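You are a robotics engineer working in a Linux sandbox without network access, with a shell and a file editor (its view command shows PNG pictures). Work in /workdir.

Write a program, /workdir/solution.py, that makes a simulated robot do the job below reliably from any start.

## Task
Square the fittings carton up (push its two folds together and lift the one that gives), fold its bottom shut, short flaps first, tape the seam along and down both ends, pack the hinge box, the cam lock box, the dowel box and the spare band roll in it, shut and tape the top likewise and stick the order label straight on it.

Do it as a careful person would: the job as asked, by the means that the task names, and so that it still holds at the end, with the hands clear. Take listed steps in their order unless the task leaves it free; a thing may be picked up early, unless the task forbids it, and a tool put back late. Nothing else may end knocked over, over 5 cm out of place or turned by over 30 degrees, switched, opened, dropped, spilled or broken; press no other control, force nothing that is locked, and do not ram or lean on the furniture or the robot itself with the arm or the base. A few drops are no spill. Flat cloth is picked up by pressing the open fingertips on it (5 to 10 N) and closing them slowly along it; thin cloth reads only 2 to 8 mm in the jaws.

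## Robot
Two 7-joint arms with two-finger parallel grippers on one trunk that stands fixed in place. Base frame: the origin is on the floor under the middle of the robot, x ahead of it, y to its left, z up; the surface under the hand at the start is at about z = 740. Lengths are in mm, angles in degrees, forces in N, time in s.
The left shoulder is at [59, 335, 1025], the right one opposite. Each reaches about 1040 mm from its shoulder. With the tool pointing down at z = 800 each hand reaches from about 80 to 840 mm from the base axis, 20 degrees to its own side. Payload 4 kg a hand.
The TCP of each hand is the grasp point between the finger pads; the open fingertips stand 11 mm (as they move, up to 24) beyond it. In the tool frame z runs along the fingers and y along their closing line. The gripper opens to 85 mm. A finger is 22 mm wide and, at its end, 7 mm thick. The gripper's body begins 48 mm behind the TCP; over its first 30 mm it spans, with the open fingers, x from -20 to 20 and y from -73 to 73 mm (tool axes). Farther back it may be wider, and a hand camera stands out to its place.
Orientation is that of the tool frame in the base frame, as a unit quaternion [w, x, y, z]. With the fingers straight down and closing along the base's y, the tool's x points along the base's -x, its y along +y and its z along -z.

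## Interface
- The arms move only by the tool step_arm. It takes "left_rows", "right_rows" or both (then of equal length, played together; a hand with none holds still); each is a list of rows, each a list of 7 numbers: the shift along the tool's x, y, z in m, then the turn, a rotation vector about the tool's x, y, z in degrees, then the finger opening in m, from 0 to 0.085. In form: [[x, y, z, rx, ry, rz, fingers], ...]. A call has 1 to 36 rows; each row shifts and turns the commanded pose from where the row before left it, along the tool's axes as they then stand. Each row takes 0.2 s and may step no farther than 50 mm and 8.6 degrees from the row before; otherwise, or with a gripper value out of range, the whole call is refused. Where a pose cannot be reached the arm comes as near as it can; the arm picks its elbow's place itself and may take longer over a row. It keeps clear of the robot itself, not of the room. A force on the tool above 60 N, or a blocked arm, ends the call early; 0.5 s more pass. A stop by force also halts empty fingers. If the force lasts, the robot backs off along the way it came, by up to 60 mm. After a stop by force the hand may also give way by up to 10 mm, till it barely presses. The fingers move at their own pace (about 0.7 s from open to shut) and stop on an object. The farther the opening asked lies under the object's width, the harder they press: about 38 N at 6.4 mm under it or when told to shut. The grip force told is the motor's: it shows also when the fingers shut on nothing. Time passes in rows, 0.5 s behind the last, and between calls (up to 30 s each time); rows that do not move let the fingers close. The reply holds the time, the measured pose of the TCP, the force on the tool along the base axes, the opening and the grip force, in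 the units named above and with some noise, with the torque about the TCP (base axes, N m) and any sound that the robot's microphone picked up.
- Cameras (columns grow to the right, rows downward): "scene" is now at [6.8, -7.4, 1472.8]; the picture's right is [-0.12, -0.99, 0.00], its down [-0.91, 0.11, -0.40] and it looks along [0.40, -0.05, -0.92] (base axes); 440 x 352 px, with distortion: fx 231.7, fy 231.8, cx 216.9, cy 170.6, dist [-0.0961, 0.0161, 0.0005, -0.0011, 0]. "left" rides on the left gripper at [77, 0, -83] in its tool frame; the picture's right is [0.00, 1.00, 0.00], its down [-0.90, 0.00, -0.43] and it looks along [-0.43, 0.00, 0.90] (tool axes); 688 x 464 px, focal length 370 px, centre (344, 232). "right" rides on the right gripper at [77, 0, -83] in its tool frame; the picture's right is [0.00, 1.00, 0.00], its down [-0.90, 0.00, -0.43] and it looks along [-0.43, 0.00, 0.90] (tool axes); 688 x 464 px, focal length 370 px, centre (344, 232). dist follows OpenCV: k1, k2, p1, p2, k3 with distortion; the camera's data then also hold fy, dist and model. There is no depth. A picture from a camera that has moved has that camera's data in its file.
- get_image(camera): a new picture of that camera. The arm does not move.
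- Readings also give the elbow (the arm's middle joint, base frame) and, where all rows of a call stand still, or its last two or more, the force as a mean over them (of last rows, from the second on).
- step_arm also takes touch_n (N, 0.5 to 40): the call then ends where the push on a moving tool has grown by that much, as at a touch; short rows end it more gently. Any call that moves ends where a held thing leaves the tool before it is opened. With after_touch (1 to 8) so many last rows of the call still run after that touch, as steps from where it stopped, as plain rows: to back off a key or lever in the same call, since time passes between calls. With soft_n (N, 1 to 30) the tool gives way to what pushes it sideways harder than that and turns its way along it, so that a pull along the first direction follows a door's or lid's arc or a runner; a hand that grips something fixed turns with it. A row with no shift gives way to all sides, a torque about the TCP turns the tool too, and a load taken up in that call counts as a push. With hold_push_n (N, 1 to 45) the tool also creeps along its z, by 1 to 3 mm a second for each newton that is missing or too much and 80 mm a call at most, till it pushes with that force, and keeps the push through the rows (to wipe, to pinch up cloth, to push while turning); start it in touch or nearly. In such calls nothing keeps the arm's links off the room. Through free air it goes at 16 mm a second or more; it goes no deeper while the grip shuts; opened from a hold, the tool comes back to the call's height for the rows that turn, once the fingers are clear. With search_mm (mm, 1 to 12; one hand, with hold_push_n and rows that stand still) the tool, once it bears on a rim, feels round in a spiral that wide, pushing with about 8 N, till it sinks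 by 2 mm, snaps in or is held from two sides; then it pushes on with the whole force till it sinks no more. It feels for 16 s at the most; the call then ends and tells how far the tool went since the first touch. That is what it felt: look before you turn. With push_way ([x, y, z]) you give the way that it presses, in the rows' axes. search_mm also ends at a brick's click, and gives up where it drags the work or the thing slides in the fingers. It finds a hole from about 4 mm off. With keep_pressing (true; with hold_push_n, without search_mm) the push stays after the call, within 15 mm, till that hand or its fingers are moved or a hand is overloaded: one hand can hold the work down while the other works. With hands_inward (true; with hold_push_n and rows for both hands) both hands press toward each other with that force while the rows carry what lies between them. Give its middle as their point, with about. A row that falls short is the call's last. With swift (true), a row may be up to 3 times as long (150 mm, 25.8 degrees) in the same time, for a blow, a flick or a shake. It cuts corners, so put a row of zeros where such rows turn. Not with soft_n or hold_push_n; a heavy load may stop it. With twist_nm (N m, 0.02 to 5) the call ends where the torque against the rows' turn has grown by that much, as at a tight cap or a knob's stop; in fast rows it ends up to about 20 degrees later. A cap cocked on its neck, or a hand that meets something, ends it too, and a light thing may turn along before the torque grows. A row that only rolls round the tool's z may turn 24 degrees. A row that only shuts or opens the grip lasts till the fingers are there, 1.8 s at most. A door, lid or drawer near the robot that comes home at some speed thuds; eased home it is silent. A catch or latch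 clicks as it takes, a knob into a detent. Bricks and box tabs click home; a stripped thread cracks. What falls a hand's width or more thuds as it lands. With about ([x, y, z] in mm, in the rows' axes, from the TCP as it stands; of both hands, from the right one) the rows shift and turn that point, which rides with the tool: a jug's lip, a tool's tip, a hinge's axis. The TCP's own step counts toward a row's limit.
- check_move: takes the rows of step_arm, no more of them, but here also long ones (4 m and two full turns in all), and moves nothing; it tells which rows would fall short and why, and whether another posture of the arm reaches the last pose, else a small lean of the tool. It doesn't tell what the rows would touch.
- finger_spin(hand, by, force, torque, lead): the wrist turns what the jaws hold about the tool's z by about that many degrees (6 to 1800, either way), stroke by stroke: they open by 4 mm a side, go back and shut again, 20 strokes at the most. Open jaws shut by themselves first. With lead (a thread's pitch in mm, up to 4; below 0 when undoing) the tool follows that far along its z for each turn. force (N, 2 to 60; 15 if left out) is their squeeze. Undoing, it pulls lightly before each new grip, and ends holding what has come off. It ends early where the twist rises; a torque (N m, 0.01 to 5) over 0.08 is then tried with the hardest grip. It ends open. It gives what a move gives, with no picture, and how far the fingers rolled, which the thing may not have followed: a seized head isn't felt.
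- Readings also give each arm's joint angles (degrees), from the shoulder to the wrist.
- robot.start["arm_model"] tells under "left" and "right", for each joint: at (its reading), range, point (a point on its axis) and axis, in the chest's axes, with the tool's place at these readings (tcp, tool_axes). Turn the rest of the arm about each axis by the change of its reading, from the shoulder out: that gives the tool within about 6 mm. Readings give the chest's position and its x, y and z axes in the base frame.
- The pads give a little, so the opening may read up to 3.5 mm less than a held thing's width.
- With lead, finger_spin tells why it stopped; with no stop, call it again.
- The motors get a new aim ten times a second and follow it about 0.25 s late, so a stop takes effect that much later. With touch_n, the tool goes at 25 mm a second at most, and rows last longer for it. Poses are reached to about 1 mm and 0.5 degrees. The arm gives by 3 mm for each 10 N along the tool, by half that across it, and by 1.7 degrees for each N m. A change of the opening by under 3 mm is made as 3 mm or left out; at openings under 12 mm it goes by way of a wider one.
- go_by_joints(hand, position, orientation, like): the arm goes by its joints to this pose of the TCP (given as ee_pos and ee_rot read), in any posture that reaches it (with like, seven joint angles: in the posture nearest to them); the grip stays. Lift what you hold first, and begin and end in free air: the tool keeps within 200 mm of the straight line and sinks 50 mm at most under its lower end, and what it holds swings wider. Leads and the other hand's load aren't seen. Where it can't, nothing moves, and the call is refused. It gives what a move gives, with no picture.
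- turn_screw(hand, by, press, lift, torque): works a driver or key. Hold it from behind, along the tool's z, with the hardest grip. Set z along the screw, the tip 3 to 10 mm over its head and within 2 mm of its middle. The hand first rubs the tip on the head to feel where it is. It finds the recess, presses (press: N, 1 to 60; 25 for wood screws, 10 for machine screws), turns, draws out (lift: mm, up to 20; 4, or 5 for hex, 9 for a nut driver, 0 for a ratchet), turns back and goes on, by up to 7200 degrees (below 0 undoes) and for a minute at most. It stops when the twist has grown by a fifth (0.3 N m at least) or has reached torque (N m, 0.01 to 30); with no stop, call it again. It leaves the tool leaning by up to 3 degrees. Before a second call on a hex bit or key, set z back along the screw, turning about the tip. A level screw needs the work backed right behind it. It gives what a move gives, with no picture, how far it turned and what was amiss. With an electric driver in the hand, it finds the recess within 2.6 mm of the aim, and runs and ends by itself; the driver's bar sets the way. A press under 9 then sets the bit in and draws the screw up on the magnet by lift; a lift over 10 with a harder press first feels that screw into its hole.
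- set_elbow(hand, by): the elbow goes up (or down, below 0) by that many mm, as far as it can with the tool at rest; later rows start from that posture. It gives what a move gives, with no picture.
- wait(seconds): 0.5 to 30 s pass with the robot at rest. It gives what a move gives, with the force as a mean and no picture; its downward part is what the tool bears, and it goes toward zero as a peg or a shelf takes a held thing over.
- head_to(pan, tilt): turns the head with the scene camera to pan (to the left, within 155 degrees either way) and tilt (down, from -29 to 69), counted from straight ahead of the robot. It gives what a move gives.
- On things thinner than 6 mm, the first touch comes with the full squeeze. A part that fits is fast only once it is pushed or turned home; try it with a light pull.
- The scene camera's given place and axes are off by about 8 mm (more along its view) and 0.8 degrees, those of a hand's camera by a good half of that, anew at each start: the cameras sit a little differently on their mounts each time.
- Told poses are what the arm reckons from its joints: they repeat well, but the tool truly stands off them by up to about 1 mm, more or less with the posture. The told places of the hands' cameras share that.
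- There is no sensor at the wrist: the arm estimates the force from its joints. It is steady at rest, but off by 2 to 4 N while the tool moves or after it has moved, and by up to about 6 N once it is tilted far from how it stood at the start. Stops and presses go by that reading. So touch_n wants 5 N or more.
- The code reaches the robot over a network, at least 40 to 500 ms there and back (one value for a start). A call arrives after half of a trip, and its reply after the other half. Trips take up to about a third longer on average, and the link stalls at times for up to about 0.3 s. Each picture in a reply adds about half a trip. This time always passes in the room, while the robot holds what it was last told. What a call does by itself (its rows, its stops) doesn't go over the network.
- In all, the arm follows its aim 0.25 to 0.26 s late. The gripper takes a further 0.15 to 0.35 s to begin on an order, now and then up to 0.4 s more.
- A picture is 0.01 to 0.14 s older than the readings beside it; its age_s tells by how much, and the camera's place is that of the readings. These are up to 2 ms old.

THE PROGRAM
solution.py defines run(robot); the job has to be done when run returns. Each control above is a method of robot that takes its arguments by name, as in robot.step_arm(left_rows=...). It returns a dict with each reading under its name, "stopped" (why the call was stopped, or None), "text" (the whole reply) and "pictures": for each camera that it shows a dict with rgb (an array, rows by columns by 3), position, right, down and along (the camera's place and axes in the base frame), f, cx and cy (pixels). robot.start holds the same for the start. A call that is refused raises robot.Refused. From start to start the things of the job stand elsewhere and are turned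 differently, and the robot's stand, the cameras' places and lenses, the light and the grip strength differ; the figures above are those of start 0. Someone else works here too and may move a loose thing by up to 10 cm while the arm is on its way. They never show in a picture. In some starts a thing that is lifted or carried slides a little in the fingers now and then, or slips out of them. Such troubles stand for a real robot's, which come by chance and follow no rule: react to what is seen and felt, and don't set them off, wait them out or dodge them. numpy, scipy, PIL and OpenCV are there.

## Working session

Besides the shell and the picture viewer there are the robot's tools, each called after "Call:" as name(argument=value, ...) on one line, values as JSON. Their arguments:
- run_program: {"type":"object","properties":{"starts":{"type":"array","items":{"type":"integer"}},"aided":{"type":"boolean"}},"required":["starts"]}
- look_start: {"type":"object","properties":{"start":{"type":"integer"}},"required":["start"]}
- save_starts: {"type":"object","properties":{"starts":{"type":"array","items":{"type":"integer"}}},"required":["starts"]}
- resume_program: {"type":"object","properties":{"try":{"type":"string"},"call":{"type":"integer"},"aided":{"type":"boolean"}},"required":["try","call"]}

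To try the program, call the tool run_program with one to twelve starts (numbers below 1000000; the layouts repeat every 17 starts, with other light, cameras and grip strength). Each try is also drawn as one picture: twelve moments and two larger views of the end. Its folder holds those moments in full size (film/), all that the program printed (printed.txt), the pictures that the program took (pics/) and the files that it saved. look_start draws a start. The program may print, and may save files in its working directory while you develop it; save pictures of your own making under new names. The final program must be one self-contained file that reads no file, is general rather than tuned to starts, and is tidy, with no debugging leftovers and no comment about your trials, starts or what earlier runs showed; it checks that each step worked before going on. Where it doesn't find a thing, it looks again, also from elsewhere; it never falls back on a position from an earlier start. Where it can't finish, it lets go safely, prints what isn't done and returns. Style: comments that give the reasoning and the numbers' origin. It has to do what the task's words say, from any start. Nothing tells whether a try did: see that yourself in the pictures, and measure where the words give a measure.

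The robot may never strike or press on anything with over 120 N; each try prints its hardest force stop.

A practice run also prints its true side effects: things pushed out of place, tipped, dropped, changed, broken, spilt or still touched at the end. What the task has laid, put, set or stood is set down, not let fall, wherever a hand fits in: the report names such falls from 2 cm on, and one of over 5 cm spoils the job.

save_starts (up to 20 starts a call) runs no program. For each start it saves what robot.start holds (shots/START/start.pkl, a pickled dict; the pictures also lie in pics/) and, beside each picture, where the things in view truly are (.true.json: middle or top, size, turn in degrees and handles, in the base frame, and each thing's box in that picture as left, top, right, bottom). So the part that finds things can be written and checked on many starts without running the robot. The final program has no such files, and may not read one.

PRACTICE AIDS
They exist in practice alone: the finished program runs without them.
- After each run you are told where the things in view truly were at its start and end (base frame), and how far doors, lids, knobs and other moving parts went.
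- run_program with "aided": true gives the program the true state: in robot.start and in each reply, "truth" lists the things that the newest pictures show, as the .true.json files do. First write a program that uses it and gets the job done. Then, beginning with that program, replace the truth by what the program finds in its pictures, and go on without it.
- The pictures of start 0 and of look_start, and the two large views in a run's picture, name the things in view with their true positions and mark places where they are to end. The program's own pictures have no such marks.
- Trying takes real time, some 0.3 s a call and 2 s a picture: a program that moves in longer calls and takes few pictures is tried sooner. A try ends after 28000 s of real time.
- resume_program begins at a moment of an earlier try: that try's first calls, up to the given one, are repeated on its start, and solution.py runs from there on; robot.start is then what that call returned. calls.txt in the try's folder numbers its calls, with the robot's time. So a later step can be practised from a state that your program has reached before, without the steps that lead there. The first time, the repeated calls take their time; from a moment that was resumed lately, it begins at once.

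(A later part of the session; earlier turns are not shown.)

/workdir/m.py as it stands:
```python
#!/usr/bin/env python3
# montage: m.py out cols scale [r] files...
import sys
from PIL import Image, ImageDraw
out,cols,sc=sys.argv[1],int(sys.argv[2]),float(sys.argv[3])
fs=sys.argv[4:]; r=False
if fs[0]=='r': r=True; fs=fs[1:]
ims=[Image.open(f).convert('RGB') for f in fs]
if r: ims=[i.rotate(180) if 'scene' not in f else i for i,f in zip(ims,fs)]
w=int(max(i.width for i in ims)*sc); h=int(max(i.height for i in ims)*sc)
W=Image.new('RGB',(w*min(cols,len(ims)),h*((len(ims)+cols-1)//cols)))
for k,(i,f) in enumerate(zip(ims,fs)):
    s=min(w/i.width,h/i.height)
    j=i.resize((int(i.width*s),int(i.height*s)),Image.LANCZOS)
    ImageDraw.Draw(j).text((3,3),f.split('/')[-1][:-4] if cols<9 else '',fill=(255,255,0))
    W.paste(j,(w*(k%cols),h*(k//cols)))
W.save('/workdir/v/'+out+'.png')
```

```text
truly, parts that move: fittings carton back bottom flap turns from 90 (shut) to 0 (open) degrees: 0 at the start, 0 to 90.3 on the way, 90 at the end; fittings carton back wall turns from 90 (shut) to 0 (open) degrees: 178 at the start, 45 to 178 on the way, 89.6 at the end; fittings carton back top flap turns from 90 (shut) to 0 (open) degrees: 0 at the start, -0.6 to 90.7 on the way, 90.2 at the end; fittings carton front bottom flap turns from 90 (shut) to 0 (open) degrees: 0 at the start, 0 to 90.6 on the way, 90 at the end; fittings carton left bottom flap turns from 90 (shut) to 0 (open) degrees: 0 at the start, 0 to 121.9 on the way, 89.7 at the end; fittings carton left wall turns from 90 (shut) to 0 (open) degrees: 2 at the start, 2 to 135 on the way, 90.4 at the end; fittings carton front top flap turns from 90 (shut) to 0 (open) degrees: 0 at the start, -0.9 to 90.3 on the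 way, 90.3 at the end; fittings carton left top flap turns from 90 (shut) to 0 (open) degrees: 0 at the start, 0 to 126.6 on the way, 90 at the end
Trying to tape the bottom: the tape gun slipped out of the fingers.
The carton is packed, taped and labelled.

start 49: the program ran to its end; ended at 1287 s after 557 calls; force stops 0; side effects: none; picture: runs/059_start49/film.png
truly, at the start (base frame, mm): fittings carton middle [528.0, 55.0, 742.0], turned -87.0 degrees; hinge box middle [788.0, 189.0, 757.0], turned 3.0 degrees; fittings carton inside top [485.0, 53.0, 818.0], turned -87.0 degrees; cam lock box middle [637.0, 233.0, 755.0], turned -61.0 degrees; dowel box middle [769.0, 91.0, 756.0], turned -174.0 degrees; spare band roll middle [527.0, 336.0, 751.0], turned 178.0 degrees; order label middle [555.0, -514.0, 815.0], turned -71.0 degrees; fittings carton back wall middle [535.0, -95.0, 751.0], turned to 178.0 degrees (shut 90.0, open 0.0); fittings carton back bottom flap middle [449.0, -99.0, 751.0], turned to 0.0 degrees (shut 90.0, open 0.0); fittings carton back top flap middle [621.0, -90.0, 751.0], turned to 0.0 degrees (shut 90.0, open 0.0); fittings carton front bottom flap middle [441.0, 51.0, 742.0], turned to 0.0 degrees (shut 90.0, open 0.0); fittings carton left wall middle [526.0, 90.0, 748.0], turned to 2.0 degrees (shut 90.0, open 0.0); fittings carton front top flap middle [614.0, 60.0, 742.0], turned to 0.0 degrees (shut 90.0, open 0.0); fittings carton left bottom flap middle [443.0, 86.0, 748.0], turned to 0.0 degrees (shut 90.0, open 0.0); fittings carton left top flap middle [608.0, 94.0, 748.0], turned to 0.0 degrees (shut 90.0, open 0.0); red tape gun middle [652.0, -331.0, 769.0], turned 1.0 degrees
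truly, at the end (base frame, mm): fittings carton middle [638.0, 213.0, 790.0], turned -20.0 degrees; order label middle [627.0, 182.0, 840.0], turned -110.0 degrees; fittings carton left top flap middle [542.0, 165.0, 834.0], turned to 90.0 degrees (shut 90.0, open 0.0); fittings carton front top flap middle [625.0, 177.0, 838.0], turned to 90.3 degrees (shut 90.0, open 0.0); fittings carton left wall middle [506.0, 178.0, 790.0], turned to 90.3 degrees (shut 90.0, open 0.0); order label dispenser middle [603.0, -498.0, 777.0], turned -71.0 degrees; fittings carton back top flap middle [598.0, 104.0, 838.0], turned to 90.2 degrees (shut 90.0, open 0.0); red tape gun middle [653.0, -331.0, 769.0], turned 2.0 degrees; fittings carton back wall middle [585.0, 69.0, 790.0], turned to 89.7 degrees (shut 90.0, open 0.0)
truly, parts that move: fittings carton back wall turns from 90 (shut) to 0 (open) degrees: 178 at the start, 45 to 178 on the way, 89.7 at the end; fittings carton back bottom flap turns from 90 (shut) to 0 (open) degrees: 0 at the start, 0 to 90.3 on the way, 90 at the end; fittings carton back top flap turns from 90 (shut) to 0 (open) degrees: 0 at the start, -0.4 to 90.6 on the way, 90.2 at the end; fittings carton front bottom flap turns from 90 (shut) to 0 (open) degrees: 0 at the start, 0 to 90.6 on the way, 90 at the end; fittings carton left wall turns from 90 (shut) to 0 (open) degrees: 2 at the start, 2 to 135 on the way, 90.3 at the end; fittings carton front top flap turns from 90 (shut) to 0 (open) degrees: 0 at the start, -0.6 to 90.3 on the way, 90.3 at the end; fittings carton left bottom flap turns from 90 (shut) to 0 (open) degrees: 0 at the start, 0 to 124.7 on the way, 89.7 at the end; fittings carton left top flap turns from 90 (shut) to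 0 (open) degrees: 0 at the start, 0 to 126.5 on the way, 90 at the end
The carton is packed, taped and labelled.

start 50: the program ran to its end; ended at 1488 s after 556 calls; force stops 0; side effects: none; picture: runs/059_start50/film.png
truly, at the start (base frame, mm): fittings carton middle [468.0, 90.0, 742.0], turned -96.0 degrees; hinge box middle [650.0, 325.0, 757.0], turned 80.0 degrees; fittings carton inside top [427.0, 95.0, 818.0], turned -96.0 degrees; cam lock box middle [494.0, 353.0, 755.0], turned -93.0 degrees; dowel box middle [401.0, 311.0, 756.0], turned -26.0 degrees; spare band roll middle [453.0, 476.0, 751.0], turned 177.0 degrees; order label middle [472.0, -420.0, 815.0], turned -97.0 degrees; fittings carton back bottom flap middle [367.0, -50.0, 751.0], turned to 0.0 degrees (shut 90.0, open 0.0); fittings carton back wall middle [453.0, -59.0, 751.0], turned to 178.0 degrees (shut 90.0, open 0.0); fittings carton front bottom flap middle [383.0, 99.0, 742.0], turned to 0.0 degrees (shut 90.0, open 0.0); fittings carton left bottom flap middle [390.0, 134.0, 748.0], turned to 0.0 degrees (shut 90.0, open 0.0); fittings carton left wall middle [472.0, 125.0, 748.0], turned to 2.0 degrees (shut 90.0, open 0.0); fittings carton back top flap middle [539.0, -68.0, 751.0], turned to 0.0 degrees (shut 90.0, open 0.0); fittings carton front top flap middle [554.0, 82.0, 742.0], turned to 0.0 degrees (shut 90.0, open 0.0); fittings carton left top flap middle [554.0, 117.0, 748.0], turned to 0.0 degrees (shut 90.0, open 0.0); red tape gun middle [539.0, -265.0, 769.0], turned -6.0 degrees
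truly, at the end (base frame, mm): fittings carton middle [566.0, 255.0, 790.0], turned -10.0 degrees; order label middle [562.0, 223.0, 840.0], turned -101.0 degrees; fittings carton front top flap middle [559.0, 217.0, 838.0], turned to 90.3 degrees (shut 90.0, open 0.0); fittings carton left top flap middle [480.0, 192.0, 834.0], turned to 90.0 degrees (shut 90.0, open 0.0); order label dispenser middle [522.0, -427.0, 777.0], turned -97.0 degrees; fittings carton back top flap middle [546.0, 141.0, 838.0], turned to 90.2 degrees (shut 90.0, open 0.0); red tape gun middle [543.0, -266.0, 769.0], turned -6.0 degrees; fittings carton left wall middle [443.0, 199.0, 790.0], turned to 89.8 degrees (shut 90.0, open 0.0); fittings carton back wall middle [539.0, 104.0, 790.0], turned to 90.2 degrees (shut 90.0, open 0.0)
truly, parts that move: fittings carton back bottom flap turns from 90 (shut) to 0 (open) degrees: 0 at the start, 0 to 90.3 on the way, 90 at the end; fittings carton back wall turns from 90 (shut) to 0 (open) degrees: 178 at the start, 45 to 178 on the way, 90.2 at the end; fittings carton front bottom flap turns from 90 (shut) to 0 (open) degrees: 0 at the start, 0 to 90.6 on the way, 90 at the end; fittings carton left bottom flap turns from 90 (shut) to 0 (open) degrees: 0 at the start, 0 to 131.4 on the way, 89.7 at the end; fittings carton left wall turns from 90 (shut) to 0 (open) degrees: 2 at the start, 2 to 135 on the way, 89.8 at the end; fittings carton back top flap turns from 90 (shut) to 0 (open) degrees: 0 at the start, -0.9 to 90.6 on the way, 90.2 at the end; fittings carton front top flap turns from 90 (shut) to 0 (open) degrees: 0 at the start, -0.8 to 90.3 on the way, 90.3 at the end; fittings carton left top flap turns from 90 (shut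) to 0 (open) degrees: 0 at the start, 0 to 127.8 on the way, 90 at the end
Trying to pack it and fold the short top flaps: the cam lock box is not as expected.
The carton is packed, taped and labelled.
```

```bash
cd /workdir; sed -n 1,32p runs/059_start35/log.txt | cut -c1-200; tail -1 runs/059_start35/log.txt; ls runs/059_start35 | head -30; ls runs/059_start35/pics | head -30
```

```text
== 0 square the carton up call 0
1 survey:1059  | 520,139,742 y-33 t0 W 2 . 178 B 0 . 0 0 T 0 . 0 .  # t1
2 survey:1060  l[465 501 1100] e[-0 0 -0] F[1 -1 -2] g85/0 r[376 -26 1088] e[0 -0 0] F[-1 1 1] g85/0 | 520,139,742 y-33 t0 W 2 . 178 B 0 . 0 0 T . . . .  # t2 [6 20 43 77 -14 88 -144] [41 17 -4 78 1 8
3 by_joints:388 J l[465 502 1101] e[-0 0 0] F[-1 -2 -0] g85/0 | 520,139,742 y-33 t0 W 2 . 178 B 0 . 0 0 T . . . .  # t6 [-43 20 -30 74 10 88 -166]
4 by_joints:388 J r[376 -26 1088] e[1 -0 0] F[-2 0 0] g85/0 | 520,139,742 y-33 t0 W 2 . 178 B 0 . 0 0 T . . . .  # t11 [2 44 -92 76 45 101 96]
5 survey:1061  l[500 359 1080] e[0 -1 0] F[-0 2 -1] g85/0 r[500 -360 1080] e[0 -0 -0] F[-2 2 1] g85/0 | 520,139,742 y-33 t0 W 2 . . B 0 . 0 . T 0 . 0 0  # t17 [-67 17 -78 98 23 60 -16] [-63 13 -69 98 
  see carton 0.9 s sh [90 90 21 90] [571 86 740] y-32.9 form 0   err [74 -18] 0.1 cpu 0.8
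7 survey:1067  l[506 209 1072] e[-1 0 -0] F[-0 1 -0] g85/0 r[507 -36 1071] e[-0 0 -1] F[-2 1 0] g85/0 | 520,139,742 y-33 t0 W 2 . 178 B 0 . 0 0 T 0 . 0 0  # t21 [-41 14 -71 102 27 52 -40] [4 24 -55 88
10 survey:1069  l[492 267 1042] e[0 0 -0] F[0 -0 -1] g85/0 r[491 -95 1042] e[-0 0 0] F[0 0 0] g85/0 | W 2 . 178 B 0 . 0 0 T 0 . 0 0  # t25 [-31 12 -48 100 13 57 -110] [6 20 -37 89 23 63 -138]
  fit calibrate [582 98 740] -32.4 [] 91.6 771
13 by_joints:388 J l[491 267 1041] e[-0 0 -0] F[1 0 -1] g85/0 | 520,139,742 y-33 t0 W 2 . 178 B 0 . 0 0 T 0 . 0 .  # t29 [-47 24 -77 100 32 63 -127]
14 by_joints:388 J r[491 -95 1042] e[-0 -0 -0] F[-0 1 0] g85/0 | 520,139,742 y-33 t0 W 2 . 178 B 0 . 0 0 T 0 . 0 .  # t31 [-5 25 -56 89 33 67 -147]
15 vantages:1017  l[382 498 1083] e[-0 0 -0] F[-1 0 -2] g85/0 r[382 -210 1083] e[-0 -0 0] F[-1 1 0] g85/0 | 520,139,742 y-33 t0 W . . . B . . 0 0 T . . . .  # t35 [-97 60 -129 108 53 86 -32] [-72 30 -
16 by_joints:388 J l[382 498 1083] e[-0 0 -0] F[-3 1 -3] g85/0 | 520,139,742 y-33 t0 W . . . B . . 0 0 T . . . .  # t38 [-118 35 -109 107 22 62 4]
  see tape g 0.6 l+r+s sh [64 5 12 7] [530 -153 740] y8.7    err [9 5] 1.7 cpu 2.6
  see order  1.0 l+r+s sh [0 97 0 0] [490 -319 815] y-24.2    err [1 -1] -0.2 cpu 9.8
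  see hinge  0.0 l+r+s sh [24 23 27 30 16 15 17 27 0 0 0 0]   cpu 5.8
  see cam lo 0.7 l+r+s sh [68 20 23 16 18 22 10 21 0 0 0 0] [572 311 740] y-35.5    err [1 -0] 0.5 cpu 2.1
  see dowel  0.7 l+r+s sh [72 18 57 19 70 17 17 13 0 0 0 0] [562 412 740] y-103.6    err [-1 -0] 0.4 cpu 1.9
  see spare  0.9 l+r+s sh [94 33 34 30 37 0] [611 570 740] y-1.1    err [-2 1] 49.9 cpu 4.8
20 by_joints:388 J r[382 -210 1082] e[-0 -0 -1] F[-1 1 0] g85/0 | 520,139,742 y-33 t0 W . . . B . . 0 0 T . . . .  # t67 [-57 40 -128 116 54 78 -83]
21 vantages:1017  l[352 298 1083] e[-0 -0 -1] F[0 0 -2] g85/0 r[352 -10 1083] e[-0 -0 -0] F[-1 -0 -0] g85/0 | 520,139,742 y-33 t0 W 2 . 178 B 0 . 0 0 T 0 . 0 .  # t70 [-132 26 -147 121 15 54 -22] [-7 
  see hinge  0.0 l+r+s sh [20 17 10 6 8 10 20 17 0 0 0 0]   cpu 4.2
25 vantages:1017  l[522 410 1083] e[0 2 0] F[-2 -1 -1] g85/0 r[523 -119 1084] e[0 1 1] F[-2 0 1] g85/0 | 520,139,742 y-33 t0 W 2 . 178 B 0 . 0 0 T 0 . 0 .  # t77 [-76 18 -73 98 8 52 2] [-28 34 -89 94 
  see hinge  0.0 l+r+s sh [36 34 39 11 32 19 15 27 0 0 0 0]   cpu 5.4
29 vantages:1017  l[242 406 1083] e[-1 -2 -0] F[-1 -0 -0] g85/0 r[242 -121 1082] e[-0 -1 -1] F[-0 0 -0] g85/0 | W . . . B 0 . . . T . . . .  # t86 [-150 45 -146 123 16 70 -3] [-53 23 -144 120 41 75 -1
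  see hinge  0.0 l+r+s sh [23 10 10 17 23 20 10 20 0 0 0 0]   cpu 5.0
!! Trying to square the carton up: not in sight: hinge box.
33 let_go:2289  l[227 411 1115] e[0 0 1] F[1 0 -2] g85/0 | 520,139,742 y-33 t0 W . . . B 0 . . . T . . . .  # t94 [-152 46 -148 118 15 77 -2]
34 let_go:2289  r[227 -125 1113] e[-0 -0 0] F[0 0 -1] g85/0 | 520,139,742 y-33 t0 W . . . B . . . . T . . . .  # t95 [-53 24 -149 115 39 83 -104]
35 let_go:2290  l[501 432 1078] e[1 0 -2] F[-1 0 -1] g85/0 | 520,139,742 y-33 t0 W 2 . . B . . . . T 0 . 0 .  # t98 [-142 -18 -104 96 -31 66 44]
36 by_joints:388 J l[500 432 1080] e[0 -0 0] F[2 0 -1] g85/0 | 520,139,742 y-33 t0 W 2 . . B . . . . T 0 . 0 .  # t102 [-75 20 -78 96 23 60 -6]
table 170 -500 816 [(np.float64(791.3000000000001), np.float64(-99.0)), (np.float64(834.3000000000001), np.float64(331.0))] {'scene': [-2.8, -2.6, 0.0, 0.4, -0.4, 0.1], 'left': [6.3, -0.5, -7.3, 0.3, 0.1, -0.3], 'right': [-2.6, -0.1, 4.8, 0.0, -0.0, 0.1]}
calls.txt
film
film.png
log.txt
o006_car.jpg
o012_fit.jpg
o019_hin_NO.jpg
o024_hin_NO.jpg
o028_hin_NO.jpg
o032_hin_NO.jpg
o042_car.jpg
o048_fit.jpg
o054_hin_NO.jpg
o059_hin_NO.jpg
o063_hin_NO.jpg
o067_hin_NO.jpg
o077_car.jpg
o083_fit.jpg
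o089_hin_NO.jpg
o094_hin_NO.jpg
o098_hin_NO.jpg
o102_hin_NO.jpg
o112_car.jpg
o118_fit.jpg
o124_hin_NO.jpg
o129_hin_NO.jpg
o133_hin_NO.jpg
o137_hin_NO.jpg
o147_car.jpg
o153_fit.jpg
000_left.json
000_left.png
000_right.json
000_right.png
000_scene.json
000_scene.png
008_scene.json
008_scene.png
010_left.json
010_left.png
011_right.json
011_right.png
014_left.json
014_left.png
015_right.json
015_right.png
022_left.json
022_left.png
023_right.json
023_right.png
024_scene.json
024_scene.png
028_left.json
028_left.png
029_right.json
029_right.png
030_scene.json
030_scene.png
033_left.json
033_left.png
```

```bash
cd /workdir; cat src/eyes.py | sed -n 1,330p
```

```text
# ---------------------------------------------------------------- seeing

def block(u, w, z):
    """The corners of a box, from its three spans."""
    return np.array([(a, b, c) for a in u for b in w for c in z], float)


def prism(outline, z):
    return np.array([(u, w, c) for c in z for u, w in outline], float)


def drum(u, w, radius, z):
    return prism([(u + radius * cos(a), w + radius * sin(a)) for a in range(0, 360, 15)], z)


def dots(solid):
    """Points 12 mm apart on the lines between a solid's corners; of a round one, along its rims."""
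    return np.vstack([np.linspace(a, b, 2 + int(norm(a - b) / 12))
                      for i, a in enumerate(solid) for b in (solid[:i] if len(solid) <= 8 else [solid[i - 1]])])


# With the table balanced to grey, a colour is told by a = (R - G) / sum and b = (G - B) / sum, which shade
# leaves alone. Each has a test on a, b and the brightness over the table's, and a mix of R, G and B that falls
# off at its edge.
COLOURS = {
    'brown': (lambda a, b, v: (a > .03) & (b > .045) & (a < 1.7 * b), (1, 0, -1)),
    'orange': (lambda a, b, v: (a + b > .22) & (a > .1), (1, 0, -1)),
    'red': (lambda a, b, v: (a > .2) & (b < .3 * a), (1, -1, 0)),
    'blue': (lambda a, b, v: (a + b < -.13) & (b < -.05), (-1, 0, 1)),
    'green': (lambda a, b, v: (a < -.06) & (b > .01), (-1, 1, 0)),
    'yellow': (lambda a, b, v: (b > .12) & (a < .5 * b) & (a > -.02), (0, 1, -1)),
    'white': (lambda a, b, v: (v > 1.16) & (a + b < .04), (1, 0, 0)),
}


class Model:
    """A thing's looks in one stance: convex solids of one colour about a middle at some height. They may hang on
    further values with a likely spread; a fit starts from these, or from others. It looks the same again after
    turning by period. Extras are parts of other colours, which are in the way all the same."""

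    def __init__(self, colour, solids, height=TABLE, period=180, values=(), spread=(), others=(), extras=()):
        self.colour, self.height, self.period, self.extras = colour, height, period, extras
        self.values, self.spread, self.starts = vec(*values), vec(*spread), [values, *others]
        self.solids = solids if callable(solids) else lambda: solids

    def at(self, place, values=None):
        return [place.put(s) for s in self.solids(*(self.values if values is None else values))]

    def hides(self, view, place, values):
        """The pixels in which it hides its own coloured parts."""
        return 0


class View:
    """A picture and its camera; error is how that camera is shifted (mm) and turned (degrees) on its mount."""

    def __init__(self, name, picture, error):
        self.name, self.error = name, error
        self.rgb = np.asarray(picture['rgb'], np.float32)
        self.position = vec(*picture['position'])
        self.axes = np.array([picture[k] for k in ('right', 'down', 'along')], float)
        self.focal = vec(picture['f'], picture.get('fy', picture['f']))
        self.centre, self.lens = vec(picture['cx'], picture['cy']), picture.get('dist')
        self.hidden = np.zeros(self.rgb.shape[:2], np.uint8)
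        self.masks = {}

    def local(self, points):
        return ((points - self.position) @ self.axes.T - self.error[:3]) @ matrix(np.radians(self.error[3:]))

    def project(self, points):
        local = self.local(points)
        p = np.clip(local[..., :2] / np.maximum(local[..., 2:], 5), -20, 20)
        if self.lens is not None:
            k1, k2, p1, p2, k3 = self.lens
            r = np.minimum((p * p).sum(-1, keepdims=True), 2.5)
            p = p * (1 + r * (k1 + r * (k2 + r * k3)) + 2 * p @ [[p2], [p1]]) + r * (p2, p1)
        return self.centre + self.focal * p

    def read(self, image, pixels, outside=0):
        """The image's values at these pixels."""
        flat = pixels.reshape(-1, 2).astype(np.float32)
        flat = np.pad(flat, ((0, 256 - len(flat) % 256), (0, 0))).reshape(-1, 256, 2)
        values = cv2.remap(image, flat, None, cv2.INTER_LINEAR, borderValue=(outside,) * 3)
        return values.reshape(-1, *image.shape[2:])[:pixels.size // 2].reshape(pixels.shape[:-1] + image.shape[2:])

    def draw(self, solids, grow=0):
        mask = np.zeros_like(self.hidden)
        for solid in solids:
            if self.local(solid)[:, 2].min() > 5:
                cv2.fillConvexPoly(mask, cv2.convexHull(np.int32(self.project(solid) * 8)), 1, shift=3)
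        return cv2.dilate(mask, np.ones((2 * grow + 1,) * 2, np.uint8))

    def mask(self, colour):
        if colour not in self.masks:
            r, g, b = np.moveaxis(cv2.GaussianBlur(self.rgb, (0, 0), .7), 2, 0)
            total = r + g + b + .05
            self.masks[colour] = np.float32(COLOURS[colour][0]((r - g) / total, (g - b) / total, total / 3))
        return self.masks[colour]

    def edges(self, solids, colour, reach, hidden):
        """Looks for the solids' outline, up to reach mm off where they would show.

        Returns for each find its two corners and share between them, the pixel and the normal;
        and how many places were looked at."""
        ends, shares, normals, first = [], [], [], 0
        for solid in solids:
            pixels = self.project(solid)
            hull = cv2.convexHull(np.float32(pixels), returnPoints=False)[:, 0]
            for i, j in zip(hull, np.roll(hull, -1)):
                side = pixels[j] - pixels[i]
                n = min(int(norm(side) / 5 + .6), 150)
                ends += [(first + i, first + j)] * n
                shares += [(k + .5) / n for k in range(n)]
                normals += [vec(side[1], -side[0]) / max(norm(side), 1)] * n
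            first += len(solid)
        ends, shares, normals = np.reshape(ends, (-1, 2)).astype(int), vec(*shares)[:, None], np.reshape(normals, (-1, 2))
        corners = np.vstack(solids)
        points = corners[ends[:, 0]] * (1 - shares) + corners[ends[:, 1]] * shares
        pixels = self.project(points)
        depth = np.maximum(self.local(points)[:, 2], 40)
        span = np.maximum(reach * self.focal[0] / depth, 1.5)[:, None]
        # Slits of under 9 mm, as between the flaps, are no outline.
        own, beyond = self.draw(solids), pixels + 9 * self.focal[0] / depth[:, None] * normals
        keep = (self.read(own, pixels + 2 * normals) | self.read(own, beyond) | self.read(hidden, pixels, 1)) == 0
        ends, shares, normals, pixels, span = (a[keep] for a in (ends, shares, normals, pixels, span))
        steps = np.arange(-1 * math.ceil(span.max(initial=2)) - 3, span.max(initial=2) + 3.1, .5)
        lines = pixels[:, None] + steps[:, None] * normals[:, None]
        level = self.read(self.rgb @ np.float32(COLOURS[colour][1]), lines)
        inside, covered = self.read(self.mask(colour), lines), self.read(hidden, lines, 1)
        # Four samples are two pixels: about the cameras' blur.
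        fall = sum(np.roll(level, k, 1) - np.roll(level, -k, 1) for k in (1, 2, 3, 4)) / 4
        likely = np.maximum(np.roll(inside, 3, 1), np.roll(inside, 6, 1)) > .4
        likely &= (np.roll(covered, -4, 1) == 0) & (abs(steps) <= span) & (fall > .06)
        likely &= (fall >= np.roll(fall, 1, 1)) & (fall >= np.roll(fall, -1, 1))
        best = np.argmax(likely * fall * (1 - .4 * abs(steps) / span), 1)
        rows = np.flatnonzero(likely[np.arange(len(best)), best])
        before, peak, after = (fall[rows, best[rows] + k] for k in (-1, 0, 1))
        off = steps[best[rows]] + .25 * (after - before) / (2 * peak - before - after + 1e-6)
        return (ends[rows], shares[rows], pixels[rows] + off[:, None] * normals[rows], normals[rows]), len(best)


def search(model, views, hidden, spots):
    """The few places among spots that have the model's colour within its outline and not around it."""
    solids = model.solids(*model.values)
    chance = np.random.default_rng(0)
    inner = np.array([chance.dirichlet([.3] * 4) @ s[chance.choice(len(s), 4, False)] for s in (solids * 48)[:48]])
    hull = cv2.convexHull(np.float32(np.vstack(solids)[:, :2]))[:, 0]
    rim = np.linspace(hull, np.roll(hull, 1, 0), 9)[:8].swapaxes(0, 1).reshape(-1, 2)
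    rim = rim[np.linspace(0, len(rim), 33)[:32].astype(int)]
    outer = np.c_[rim + 18 * (rim - hull.mean(0)) / np.linalg.norm(rim - hull.mean(0), axis=1, keepdims=True),
                  np.full(32, inner[:, 2].mean())]
    points, weights = np.vstack([inner, outer]), np.r_[np.ones(48), -np.ones(32)]
    kernel = np.ones((7, 7), np.uint8)
    maps = [(cv2.morphologyEx(v.mask(model.colour), cv2.MORPH_CLOSE, kernel) * 2 - 1) * (1 - h) for v, h in zip(views, hidden)]
    spots = np.c_[spots, np.full(len(spots), model.height)]
    spots = spots[sum(v.read(cv2.dilate(m, kernel, iterations=3), v.project(spots)) > 0 for v, m in zip(views, maps)) > 0]
    found = []
    for yaw in -np.arange(0, model.period, 10 if len(spots) else 360):
        placed = spots[:, None] + points @ turned(Z, yaw).T
        scores = sum(v.read(m, v.project(placed)) @ weights for v, m in zip(views, maps))
        found += [(scores[k], Place(*spots[k], yaw)) for k in np.argsort(-scores)[:6]]
    places = []
    for _, place in sorted(found, key=lambda f: -f[0]):
        if all(norm(place.middle - p.middle) > 25 or abs(wrap(place.yaw - p.yaw, model.period)) > 25 for p in places):
            places.append(place)
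    return places[:4]


def fit(model, place, views, hidden, errors=(), reaches=(14, 8, 4, 3), loose=(100, 100, 40)):
    """Draws the model onto its edges in the views; errors are those of cameras, to be found along with it.

    Returns the place, the model's values, and which share of the outline was found, of how many looks."""
    fits = []
    for first in model.starts:
        if not fits or fits[0][2] < SURE + .1:
            fits.append(fit_from(first, model, place, views, hidden, errors, reaches, loose))
    return max(fits, key=lambda found: found[2])


def fit_from(first, model, place, views, hidden, errors, reaches, loose):
    n = 3 + len(model.values)
    x = np.concatenate([place.middle[:2], [place.yaw], model.values, *errors])
    # The cameras are told to be some 5 mm and 0.5 degrees off.
    prior = np.concatenate([x[:n], np.zeros(6 * len(errors))])
    x[3:n] = first
    spread = np.concatenate([loose, model.spread, *[[5, 5, 5, .5, .5, .5]] * len(errors)])

    def stance(x):
        return Place(x[0], x[1], place.middle[2], x[2]), x[3:n]

    def solids(x):
        for k, error in enumerate(errors):
            error[:] = x[n + 6 * k:][:6]
        return model.at(*stance(x))

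    def misses(x, finds):
        corners = np.vstack(solids(x))
        return np.concatenate([((v.project(corners[ends[:, 0]] * (1 - share) + corners[ends[:, 1]] * share) - pixel)
                                * normal).sum(1) for v, ((ends, share, pixel, normal), _) in zip(views, finds)])

    for reach in reaches:
        finds = [v.edges(solids(x), model.colour, reach, h | model.hides(v, *stance(x))) for v, h in zip(views, hidden)]
        for scale in (reach / 3, reach / 5):
            weight = 1 / np.sqrt(1 + (misses(x, finds) / scale) ** 2) / 2
            x = least_squares(lambda x: np.r_[misses(x, finds) * weight, (x - prior) / spread], x,
                              x_scale=spread, method='lm', max_nfev=3 * len(x) + 3).x
    looks = sum(count for _, count in finds)
    # An edge fits within a pixel and a half or, from close by, within a millimetre.
    middle = np.vstack(solids(x)).mean(0)
    slack = [max(1.5, v.focal[0] / max(norm(v.position - middle), 60)) for v in views]
    share = (abs(misses(x, finds)) < np.repeat(slack, [len(found[0]) for found, _ in finds])).sum() / max(looks, 1)
    return *stance(x), share, looks


def hand_parts(opening):
    """The hand as boxes in the tool's axes, a little oversize: body, camera, wrist, fingers and knuckles."""
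    half = opening / 2
    parts = [block((-54, 40), (-60, 60), (-135, -50)), block((40, 97), (-47, 47), (-167, -84)),
             block((-44, 44), (-44, 44), (-350, -135))]
    for s in (-1, 1):
        parts += [block((-13, 13), (s * half, s * (half + 11)), (-28, tip_length(opening) + 1)),
                  block((-15, 15), (s * (half + 2), s * (42 + .75 * half)), (-52, -26))]
    return np.array(parts)


def hand_gap(pose, points):
    """How far the hand at this pose stays off the points."""
    parts, local = hand_parts(pose[2]), ((points - pose[0]) @ pose[1])[:, None]
    out = np.maximum(parts.min(1) - local, local - parts.max(1))
    return float((np.linalg.norm(np.maximum(out, 0), axis=2) + np.minimum(out.max(2), 0)).min(initial=100))


def robot_solids(body):
    """Rough shapes of both arms, for what they hide."""
    solids = []
    for h in HANDS:
        p, R = body.pose(h)
        solids += [p + part @ R.T for part in hand_parts(body.opening(h))]
        joints = [*body.arm[h].forward(body.joints(h))[2][[1, 3, 5]], p - 130 * R[:, 2]]
        ball = block((-42, 42), (-42, 42), (-42, 42))
        solids += [a + f * (b - a) + ball for a, b in zip(joints, joints[1:]) for f in np.linspace(0, 1, 9)]
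    return solids


# ---------------------------------------------------------------- the things

# Measured on the carton: 220 x 150 x 96 inside, of 3 mm board, with flaps of 75.
HALF_LENGTH, HALF_WIDTH, HALF_HEIGHT = 113.0, 78.0, 49.5      # outside, shut
SHORT_HINGE, LONG_HINGE = 44.5, 48.0      # from the middle of the walls
FLAP = 75.0
FOLD = 186.5        # from the middle of the flat carton
ON_SIDE, ON_FLAPS, ON_BOTTOM = TABLE + 78.5, TABLE + 124, TABLE + 49.5    # height of the walls' middle
FLOOR = TABLE + 6.5     # inside, on the short bottom flaps

CARTON, GUN, LABEL = 'carton', 'tape gun', 'order label'
GOODS = {'hinge box': ('blue', (110, 55, 35)), 'cam lock box': ('green', (80, 50, 30)),
         'dowel box': ('yellow', (70, 45, 32)), 'spare band roll': ('brown', (58, 58, 22))}


def sheet(u, w, z):
    """A rectangle whose two ends along u lie at the two heights."""
    return np.array([(a, b, c) for a, c in zip(u, z) for b in w], float)


def wheel(radius, width):
    return drum(0, radius, radius, (-width / 2, width / 2))[:, [0, 2, 1]]


def good_models(colour, size):
    """As it lies, tipped onto its side, and on top of something else."""
    length, width, height = size
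    if length == width:
        flat, tipped, period = drum(0, 0, length / 2, (0, height)), wheel(length / 2, height), 10
    else:
        flat, tipped = (block((-length / 2, length / 2), (-w / 2, w / 2), (0, h)) for w, h in ((width, height), (height, width)))
        period = 180
    return [Model(colour, [flat], period=period), Model(colour, [tipped]),
            Model(colour, lambda lift: [flat + lift * Z], period=period, values=(25,), spread=(5,))]


def carton_model(height, short=0, long=0, other_end_open=True):
    """The squared carton. Its values are how far the corners are off square, and the angles of the short and
    long flaps on top; on its side, that is the end toward the robot."""
    def solids(shear, *angles):
        parts = [block((-HALF_LENGTH, HALF_LENGTH), (-HALF_WIDTH, HALF_WIDTH), (-LONG_HINGE, LONG_HINGE))]
        for end, four in ((1, angles), (-1, [0] * 4 * other_end_open)):
            for out, aside, angle in zip((X, -X, Y, -Y), (Y, Y, X, X), four):
                half, across, hinge = (HALF_LENGTH, HALF_WIDTH, SHORT_HINGE) if out[0] else (HALF_WIDTH, HALF_LENGTH, LONG_HINGE)
                root, way = half * out + end * hinge * Z, end * cos(angle) * Z - sin(angle) * out
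                parts.append(np.array([root + r * way + s * (across - 5) * aside for r in (0, FLAP + 1) for s in (-1, 1)]))
        axes = np.array([X, sin(shear) * X + cos(shear) * Y, Z])
        if height == ON_SIDE:
            axes = axes @ np.array([X, Z, -Y])
        return [part @ axes for part in parts]

    spread = [1 if a == 90 else 8 if a else 3 for a in (short, short, long, long)]
    period = 360 if height == ON_SIDE and not other_end_open else 180
    angles = short, short, long, long
    # Only tape keeps it square; lying on its side it may sag.
    sagging = [(shear, *angles) for shear in (-12, 12) if height == ON_SIDE and other_end_open]
    return Model('brown', solids, height, period, (0, *angles), (7 if sagging else 3 if other_end_open else .5, *spread), sagging)


# The upper layer of the flat carton: the back wall, and the left wall that rises to it.
FLAT = Model('brown', [sheet((-35, FOLD), (-48, 48), (12.5, 12.5)), sheet((-32, FOLD - 4), (-124.5, 124.5), (12.5, 12.5)),
                       sheet((-FOLD, -35), (-44, 44), (7, 12)), sheet((4 - FOLD, -38), (-122, 122), (7, 12))])
# The flaps are open, then the short ones creased, then the long ones, then all taped; creases spring back by 40 %.
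FLAP_ANGLES = ((0, 0), (78, 0), (75, 53), (90, 90))
# The carton's forms in the order of the job.
FORMS = [FLAT, carton_model(ON_SIDE), *[carton_model(ON_FLAPS, *angles) for angles in FLAP_ANGLES],
         carton_model(ON_SIDE, other_end_open=False), *[carton_model(ON_BOTTOM, *angles, False) for angles in FLAP_ANGLES]]

# The gun lies on its side plate, with u toward its nose and its origin under the place where it is gripped.
ROLL, HANDLE = drum(74.5, 27, 54, (7, 55)), block((-114.5, 15), (-10.5, 10.5), (16, 43))
FREE_TAPE, NOSE = prism(((124, 48), (156, -35)), (7, 55)), drum(178, -30, 16, (0, 58))
PLATE = prism(((-3, -17), (-3, 40), (110, 41), (192, -33), (183, -44)), (2,))
GUN_MODEL = Model('orange', [ROLL, HANDLE], period=360, extras=[FREE_TAPE, NOSE])
HANDLE_AXIS = 29.5


class FallenGun(Model):
    """The gun as it may lie or lean after a fall: by the height of its handle, its pitch, and its roll about the handle."""

    def __init__(self, *stance):
        super().__init__(GUN_MODEL.colour, lambda *values: self.turn([ROLL, HANDLE, FREE_TAPE], *values), period=360,
                         values=stance, spread=(12, 12, 18), extras=self.turn([NOSE, PLATE], *stance))

    @classmethod
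```

```bash
cd /workdir; cat src/eyes.py | sed -n 330,560p
```

```text
    @classmethod
    def on_table(cls, pitch, roll):
        return cls(-np.vstack(cls.turn([ROLL, HANDLE, NOSE], 0, pitch, roll))[:, 2].min(), pitch, roll)

    @staticmethod
    def turn(parts, height, pitch, roll):
        return [(part - HANDLE_AXIS * Z) @ (turned(Y, pitch) @ turned(X, roll)).T + height * Z for part in parts]

    def hides(self, view, place, values):
        plate, (foot, top) = (place.put(part) for part in self.turn([PLATE, prism([(75, 0)], (2, 3))], *values))
        return view.draw([plate], 2) if (view.position - foot) @ (top - foot) < 0 else 0


# The label juts out toward -u from the liner on its dispenser, which helps to find it.
LABEL_MODEL = Model('white', [sheet((-45, 45), (-30, 30), (0, 0))], TABLE + 75)
LINER_MODEL = Model('white', [sheet((-45, 45), (-30, 30), (0, 0)), sheet((4, 95), (-50, 50), (0, 0))], TABLE + 75, 360,
                    extras=[block((6, 98), (-53, 53), (-75, 0))])

SCENE = 'scene'
USED_DEPTH = 540    # of the table; what lies farther back is out of reach
SEEN, LIKELY, SURE = .5, .6, .72    # shares of a thing's outline; the first can be met by chance


def eye_pose(eye, target, side):
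    """The pose that has the hand's camera at eye, looking at target from that side of the hand."""
    along = unit(target - eye)
    up = unit(side - along * (side @ along))
    R = frame(.9 * along + .43 * up, .9 * up - .43 * along)
    return eye - R @ vec(77, 0, -83), R, 85


class Eyes:
    """Knows where and in which stance the things were last seen."""

    def __init__(self, body):
        self.body = body
        self.error = {camera: np.zeros(6) for camera in (SCENE, *HANDS)}
        # Until the table is seen: the part of it that lies under the hands.
        self.front, self.right, self.left, self.leaflet = 430, -400, 400, [(720, -400), (720, 400)]
        self.tint, self.level = {}, np.zeros(3)
        self.stances = {CARTON: [FLAT], GUN: [GUN_MODEL], LABEL: [LINER_MODEL], **{n: good_models(*GOODS[n]) for n in GOODS}}
        self.model = {name: models[0] for name, models in self.stances.items()}
        self.place, self.values, self.confirmed = {}, {}, {}

    def note(self, name, place, model=None, values=None):
        self.model[name] = model or self.model[name]
        if name == CARTON:
            self.stances[name] = [self.model[name]]
        self.place[name], self.values[name] = place.but(z=self.model[name].height), values

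    def solids(self, name):
        place = self.place[name]
        return self.model[name].at(place, self.values[name]) + [place.put(s) for s in self.model[name].extras]

    def points(self, *names):
        """Points on the edges and faces of those of these things that stand on the table."""
        return np.vstack([vec(0, 0, -1e4), *[dots(s) for name in names if name in self.place for s in self.solids(name)]])

    def others(self, *names):
        return self.points(*[name for name in self.place if name not in names])

    def off_others(self, points, name):
        """How far these points stay outside of the ground that the other things and the leaflet cover; negative inside."""
        things = [np.vstack(self.solids(other)) for other in self.place if other != name] + [self.leaflet_solid()]
        hulls = [cv2.convexHull(np.float32(corners[:, :2])) for corners in things]
        return min(-cv2.pointPolygonTest(hull, (x, y), True) for hull in hulls for x, y, _ in points)

    def to_leaflet(self, points):
        x, y = points[..., 0], points[..., 1]
        (x0, y0), (x1, y1) = self.leaflet
        beside = np.maximum(0, np.maximum(y0 - y, y - y1))
        ahead = np.interp(y, (y0, y1), (x0, x1)) - x
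        return np.where(beside > 0, np.hypot(beside, np.maximum(ahead, 0)), ahead)

    def room(self, points):
        """How far these points lie from the table's edges and in front of the leaflet, whichever is less."""
        x, y = points[..., 0], points[..., 1]
        return np.min([x - self.front, self.front + USED_DEPTH - x, y - self.right, self.left - y, self.to_leaflet(points)], 0)

    def leaflet_solid(self):
        """It leans back from its foot."""
        return np.array([(x + back, y, TABLE + up) for x, y in self.leaflet for back, up in ((0, 0), (95, 265), (130, 0))])

    def spots(self, step, margin):
        """A grid over the table, up to margin from its edges."""
        grid = np.mgrid[self.front + margin:self.front + USED_DEPTH:step, self.right:self.left:step].reshape(2, -1).T
        return grid[self.room(grid) >= margin]

    def view(self, camera, picture=None):
        """A picture in which the table is a grey of 1 and the robot is masked."""
        view = View(camera, picture or self.body.call('get_image', camera=camera)['pictures'][camera], self.error[camera])
        view.hidden = view.draw(robot_solids(self.body), 3 if camera == SCENE else 10)
        spots = self.spots(15, 20)
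        pixels = view.project(np.c_[spots, np.full(len(spots), TABLE)])
        colours = view.read(view.rgb, pixels)[view.read(view.hidden, pixels, 1) == 0] + 1
        tints = colours / colours.mean(1, keepdims=True)
        known = self.tint.get(camera)
        # The light is warm, so the bare table is at most a tenth redder than it is blue.
        grey = abs(tints - (vec(1.06, 1, .94) if known is None else known)).max(1) < (.11 if known is None else .05)
        grey &= colours.mean(1) > 50
        if grey.sum() > 30:
            self.tint.setdefault(camera, np.median(tints[grey], 0))
        level = np.median(colours[grey].mean(1)) if grey.sum() > 30 else 130
        view.rgb = view.rgb / np.float32(level * self.tint.get(camera, 1))
        return view

    def find_table(self, view):
        """The table's edges and the foot of the leaflet, where its grey ends in a picture from the head."""
        xs, ys = np.arange(150, 1200, 4), np.arange(-900, 900, 4)
        pixels = view.project(np.stack([*np.meshgrid(xs, ys, indexing='ij'), np.full((len(xs), len(ys)), TABLE)], -1))
        rgb, shown = view.read(view.rgb, pixels), view.read(view.hidden, pixels, 1) == 0

        def largest(mask):
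            mask = cv2.morphologyEx(np.uint8(mask & shown), cv2.MORPH_OPEN, np.ones((3, 3), np.uint8))
            count, labels, sizes, _ = cv2.connectedComponentsWithStats(mask, connectivity=4)
            expect(count > 1 and sizes[1:, 4].max() > 1500, 'the table is not in sight')
            return labels == 1 + np.argmax(sizes[1:, 4])

        grey = (np.ptp(rgb, axis=2) < .1) & (abs(rgb.mean(2) - 1.05) < .25)
        card = (view.read(view.mask('brown'), pixels) > .5) & (rgb.mean(2) > .65)
        table = grey & largest(cv2.dilate(np.uint8(card), np.ones((5, 5), np.uint8)) | grey)
        rows, columns = np.flatnonzero(table.sum(1) > 100), np.flatnonzero(table.sum(0) > 25)
        self.front, self.right, self.left = xs[rows[0]], ys[columns[0]], ys[columns[-1]]
        middle = abs(ys - (self.left + self.right) / 2) < 330
        white = largest((rgb.mean(2) > 1.3) & middle & (xs > self.front + 250)[:, None])
        # The leaflet's foot is the near side of what is white; it is 420 wide.
        first = np.argmax(white, 0)
        foot = np.flatnonzero(white.any(0) & (first < np.percentile(first[white.any(0)], 30) + 25))
        slope = np.median((first[foot[20:]] - first[foot[:-20]]) / (foot[20:] - foot[:-20]))
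        x, y = np.median(xs[first[foot]] - slope * ys[foot]), np.median(ys[foot])
        self.leaflet = [(x + slope * end, end) for end in (y - 215, y + 215)]
        self.body.arm[RIGHT].wall = self.right - 145    # the room's wall runs that far from the table

    def covers(self, name, view):
        """What hides the thing in this view, or could be taken for it."""
        solids = [self.leaflet_solid()] if name != CARTON else []
        for other, place in self.place.items():
            alike = {self.model[name].colour, self.model[other].colour} <= {'brown', 'orange'}
            nearer = other == CARTON and name in self.place and (
                norm((place.middle - view.position)[:2]) < norm((self.place[name].middle - view.position)[:2]))
            if other != name and (alike or nearer):
                solids += self.solids(other)
        return view.hidden | view.draw(solids, 1 if view.name == SCENE else 3)

    def match(self, name, model, views, hidden, place):
        """Fits a model from place on: the share of its outline that shows, its place and its values."""
        reaches = (28, 14, 8, 4, 3) if name == CARTON else (14, 8, 4, 3)
        place, values, share, looks = fit(model, place.but(z=model.height), views, hidden, reaches=reaches)
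        if model is LINER_MODEL:
            place, _, share, looks = fit(LABEL_MODEL, place, views, hidden, reaches=(4, 3))
            share *= share      # the bare liner has half of that outline too
        if name == GUN:         # only its red handle tells which way it points
            axis = np.linspace(*model.at(place, values)[1].reshape(2, 4, 3).mean(1), 12)
            share *= min(1, 2.5 * max(v.read(v.mask('red'), v.project(axis)).mean() for v in views))
        if (abs(values - model.values) > 3 * model.spread + 2).any():
            share /= 2
        if name in GOODS and len(values) and self.off_others([place.middle], name) > 10:
            share = 0       # there is nothing for it to lie on
        return share * min(1, looks / (12 if [v.name for v in views] == [SCENE] else 30)), place, model, values

    def see(self, name, views):
        """Notes where the thing is, if the views show it: where it was or, failing that, anywhere in any stance.

        Returns the share of its outline that shows, or 0."""
        hidden, last = [self.covers(name, v) for v in views], self.place.get(name)
        fits = [self.match(name, self.model[name], views, hidden, last)] if last else []
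        if not fits or fits[0][0] < SURE or name == CARTON and len(self.stances[name]) > 1:
            spots = self.spots(12 if name == CARTON else 7, -10)
            for model in self.stances[name]:
                places = search(model, views, hidden, spots) + ([last] if last and model is not self.model[name] else [])
                fits += [self.match(name, model, views, hidden, place) for place in places]
        share, place, model, values = max(fits, default=(0, None, None, None),
                                          key=lambda f: f[0] + .1 * bool(last and f[1].near(last, 15, 10)))
        if share > SEEN:
            if last and model.period == 180 and abs(wrap(place.yaw - last.yaw)) > 90:
                place, values = place.facing(last.yaw), None
            self.note(name, place, model, values)
            self.confirmed[name] = model
        return share * (share > SEEN)

    def reddest(self, views):
        """Roughly where the gun is, as nothing else on the table is red. None if it does not show."""
        spots = self.spots(8, -40)
        points = np.c_[spots, np.full(len(spots), TABLE + 35)]
        red = sum(v.read(cv2.blur(v.mask('red') * (1 - self.covers(GUN, v)), (9, 9)), v.project(points)) for v in views)
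        return points[red.argmax()] if red.max() > .6 else None

    def see_fallen_gun(self, views, near):
        hidden, spots = [self.covers(GUN, v) for v in views], near[:2] + np.mgrid[-130:131:13, -130:131:13].reshape(2, -1).T
        models = [FallenGun.on_table(pitch, roll) for pitch in (-20, 0, 20) for roll in range(0, 360, 45)]
        fits = [self.match(GUN, model, views, hidden, place) for model in models for place in search(model, views, hidden, spots)[:2]]
        share, place, _, values = max(fits, default=(0, None, None, None), key=lambda f: f[0])
        if share > SEEN:
            self.note(GUN, place, FallenGun(*values))
        return share > SEEN

    def look(self, name, *cameras):
        return self.see(name, [self.view(camera) for camera in cameras])

    def unmoved(self, name, *cameras):
        """Whether the thing shows where it was noted; the note stays as it is."""
        noted = self.place[name], self.model[name], self.values[name]
        there = self.look(name, *cameras) and self.place[name].near(noted[0], 8, 5 + 180 * (noted[1].period < 180))
        self.note(name, *noted)
        return there

    def slide(self, hand, colour, solids, spread, camera):
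        """How a thing has slid between the pads, where solids tell in the tool's axes how it should lie:
        along x and z, and turned about y. None if it does not show. A shift along y is the camera's error."""
        p, R = self.body.pose(hand)

        def slid(dx, dz, turn, dy):
            return [p + (s @ turned(Y, turn).T + (dx, dy, dz)) @ R.T for s in solids]

        view, model = self.view(camera), Model(colour, slid, 0, 360, (0, 0, 0, 0), spread, [(0, 0, 12, 0), (0, 0, -12, 0)])
        _, values, share, looks = fit(model, Place(0, 0, 0, 0), [view], [view.hidden], (), (14, 8, 4, 3, 2), (1e-3,) * 3)
        return values[:3] if share > .4 and looks > 20 else None       # part of its outline may be against a like colour

    def calibrate(self, views):
        """Finds how the cameras sit on their mounts: that must make the flat carton fit all views at once."""
        hidden = [v.hidden for v in views]
        place, _, share, _ = fit(FLAT, self.place[CARTON], views, hidden, list(self.error.values()), (35, 25, 14, 8, 4, 3, 3))
        if share > SURE:
            self.note(CARTON, place)
        else:
            for error in self.error.values():
                error[:] = 0
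        return share > SURE
```

```bash
cd /workdir; ./m.py a 1 1 runs/059_start35/o019_hin_NO.jpg runs/059_start35/o028_hin_NO.jpg; sed -n 1,75p src/skills.py
```

```text
# ---------------------------------------------------------------- looking about

def park(body, eyes, *hands):
    """Up and out to the hand's own side, with the camera to the front."""
    middle = (eyes.left + eyes.right) / 4
    body.fly(**{h: (vec(500, middle + SIDE[h] * 360, 1080), frame(leaning(X, 20), X)) for h in hands})


def views_from(body, eyes, **poses):
    with suppress(FellShort):       # a picture tells from where it was taken
        body.fly(**{h: body.arm[h].within_reach(pose) for h, pose in poses.items()})
    return [eyes.view(h) for h in poses]


def vantages(body, eyes):
    """Views down on the table, from one pair of places after another."""
    for ahead, aside in ((230, 370), (200, 170), (370, 280), (90, 280)):
        eye = {h: vec(eyes.front + ahead, (eyes.left + eyes.right) / 2 + SIDE[h] * aside, TABLE + 450)
               for h in HANDS if h not in body.carrying}
        yield views_from(body, eyes, **{h: eye_pose(e, e - Z - SIDE[h] * .15 * Y, X) for h, e in eye.items()}) + [eyes.view(SCENE)]


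def find(body, eyes, *names):
    """Looks for these things all over the table. Returns those that are not found."""
    for views in vantages(body, eyes):
        names = [name for name in names if eyes.see(name, views) < LIKELY]
        if not names:
            break
    return [name for name in names if name not in eyes.place or look_over(body, eyes, name) < (LIKELY if name in GOODS else SEEN)]


def look_over(body, eyes, name):
    """A look from straight above with the nearer hand, which tells a thing's turn best."""
    point = eyes.place[name].middle
    hand = LEFT if point[1] > 60 else RIGHT
    return eyes.see(name, views_from(body, eyes, **{hand: eye_pose(point + 380 * Z, point, X)}))


def approach(body, eyes, name, hover, *cameras, close=None):
    """Someone may move a thing while the arm is on its way. So this flies to the poses that hover gives for its place
    and looks; if there is close, it goes on to those poses and looks again. Returns the place."""
    doubted = False
    for _ in range(4):
        before = eyes.place[name]
        body.fly(**hover(before))
        expect(eyes.look(name, *cameras), f'the {name} is not as expected')
        place, back = eyes.place[name], dict(body.aim)
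        if place.near(before, 20, 10):
            if not close:
                return place
            poses = close(place)
            body.move(mm=25, **poses)
            if doubted or eyes.unmoved(name, *cameras):
                return place
            doubted = True
            body.move(**{h: back[h] for h in poses})
    raise Trouble(f'the {name} does not stay in its place')


def survey(body, eyes):
    """Finds the table and the flat carton, and with the carton the errors of the cameras."""
    body.call('head_to', pan=0, tilt=52)
    body.shift(left=50 * Z, right=50 * Z)
    park(body, eyes, *HANDS)
    scene = eyes.view(SCENE)
    eyes.find_table(scene)
    expect(eyes.see(CARTON, [scene]) or not find(body, eyes, CARTON), 'the carton is not in sight')
    middle = eyes.place[CARTON].middle
    # Two views a hand, rolled a quarter turn apart, tell a camera's shift from its turn.
    views = views_from(body, eyes, **{h: eye_pose(middle + (-30, 130 * s, 440), middle + (-30, 100 * s, 0), X)
                                      for h, s in SIDE.items()})
    views += views_from(body, eyes, **{h: eye_pose(middle + (-100, 260 * s, 380), middle + (0, 60 * s, 0), s * Y)
                                       for h, s in SIDE.items()})
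```

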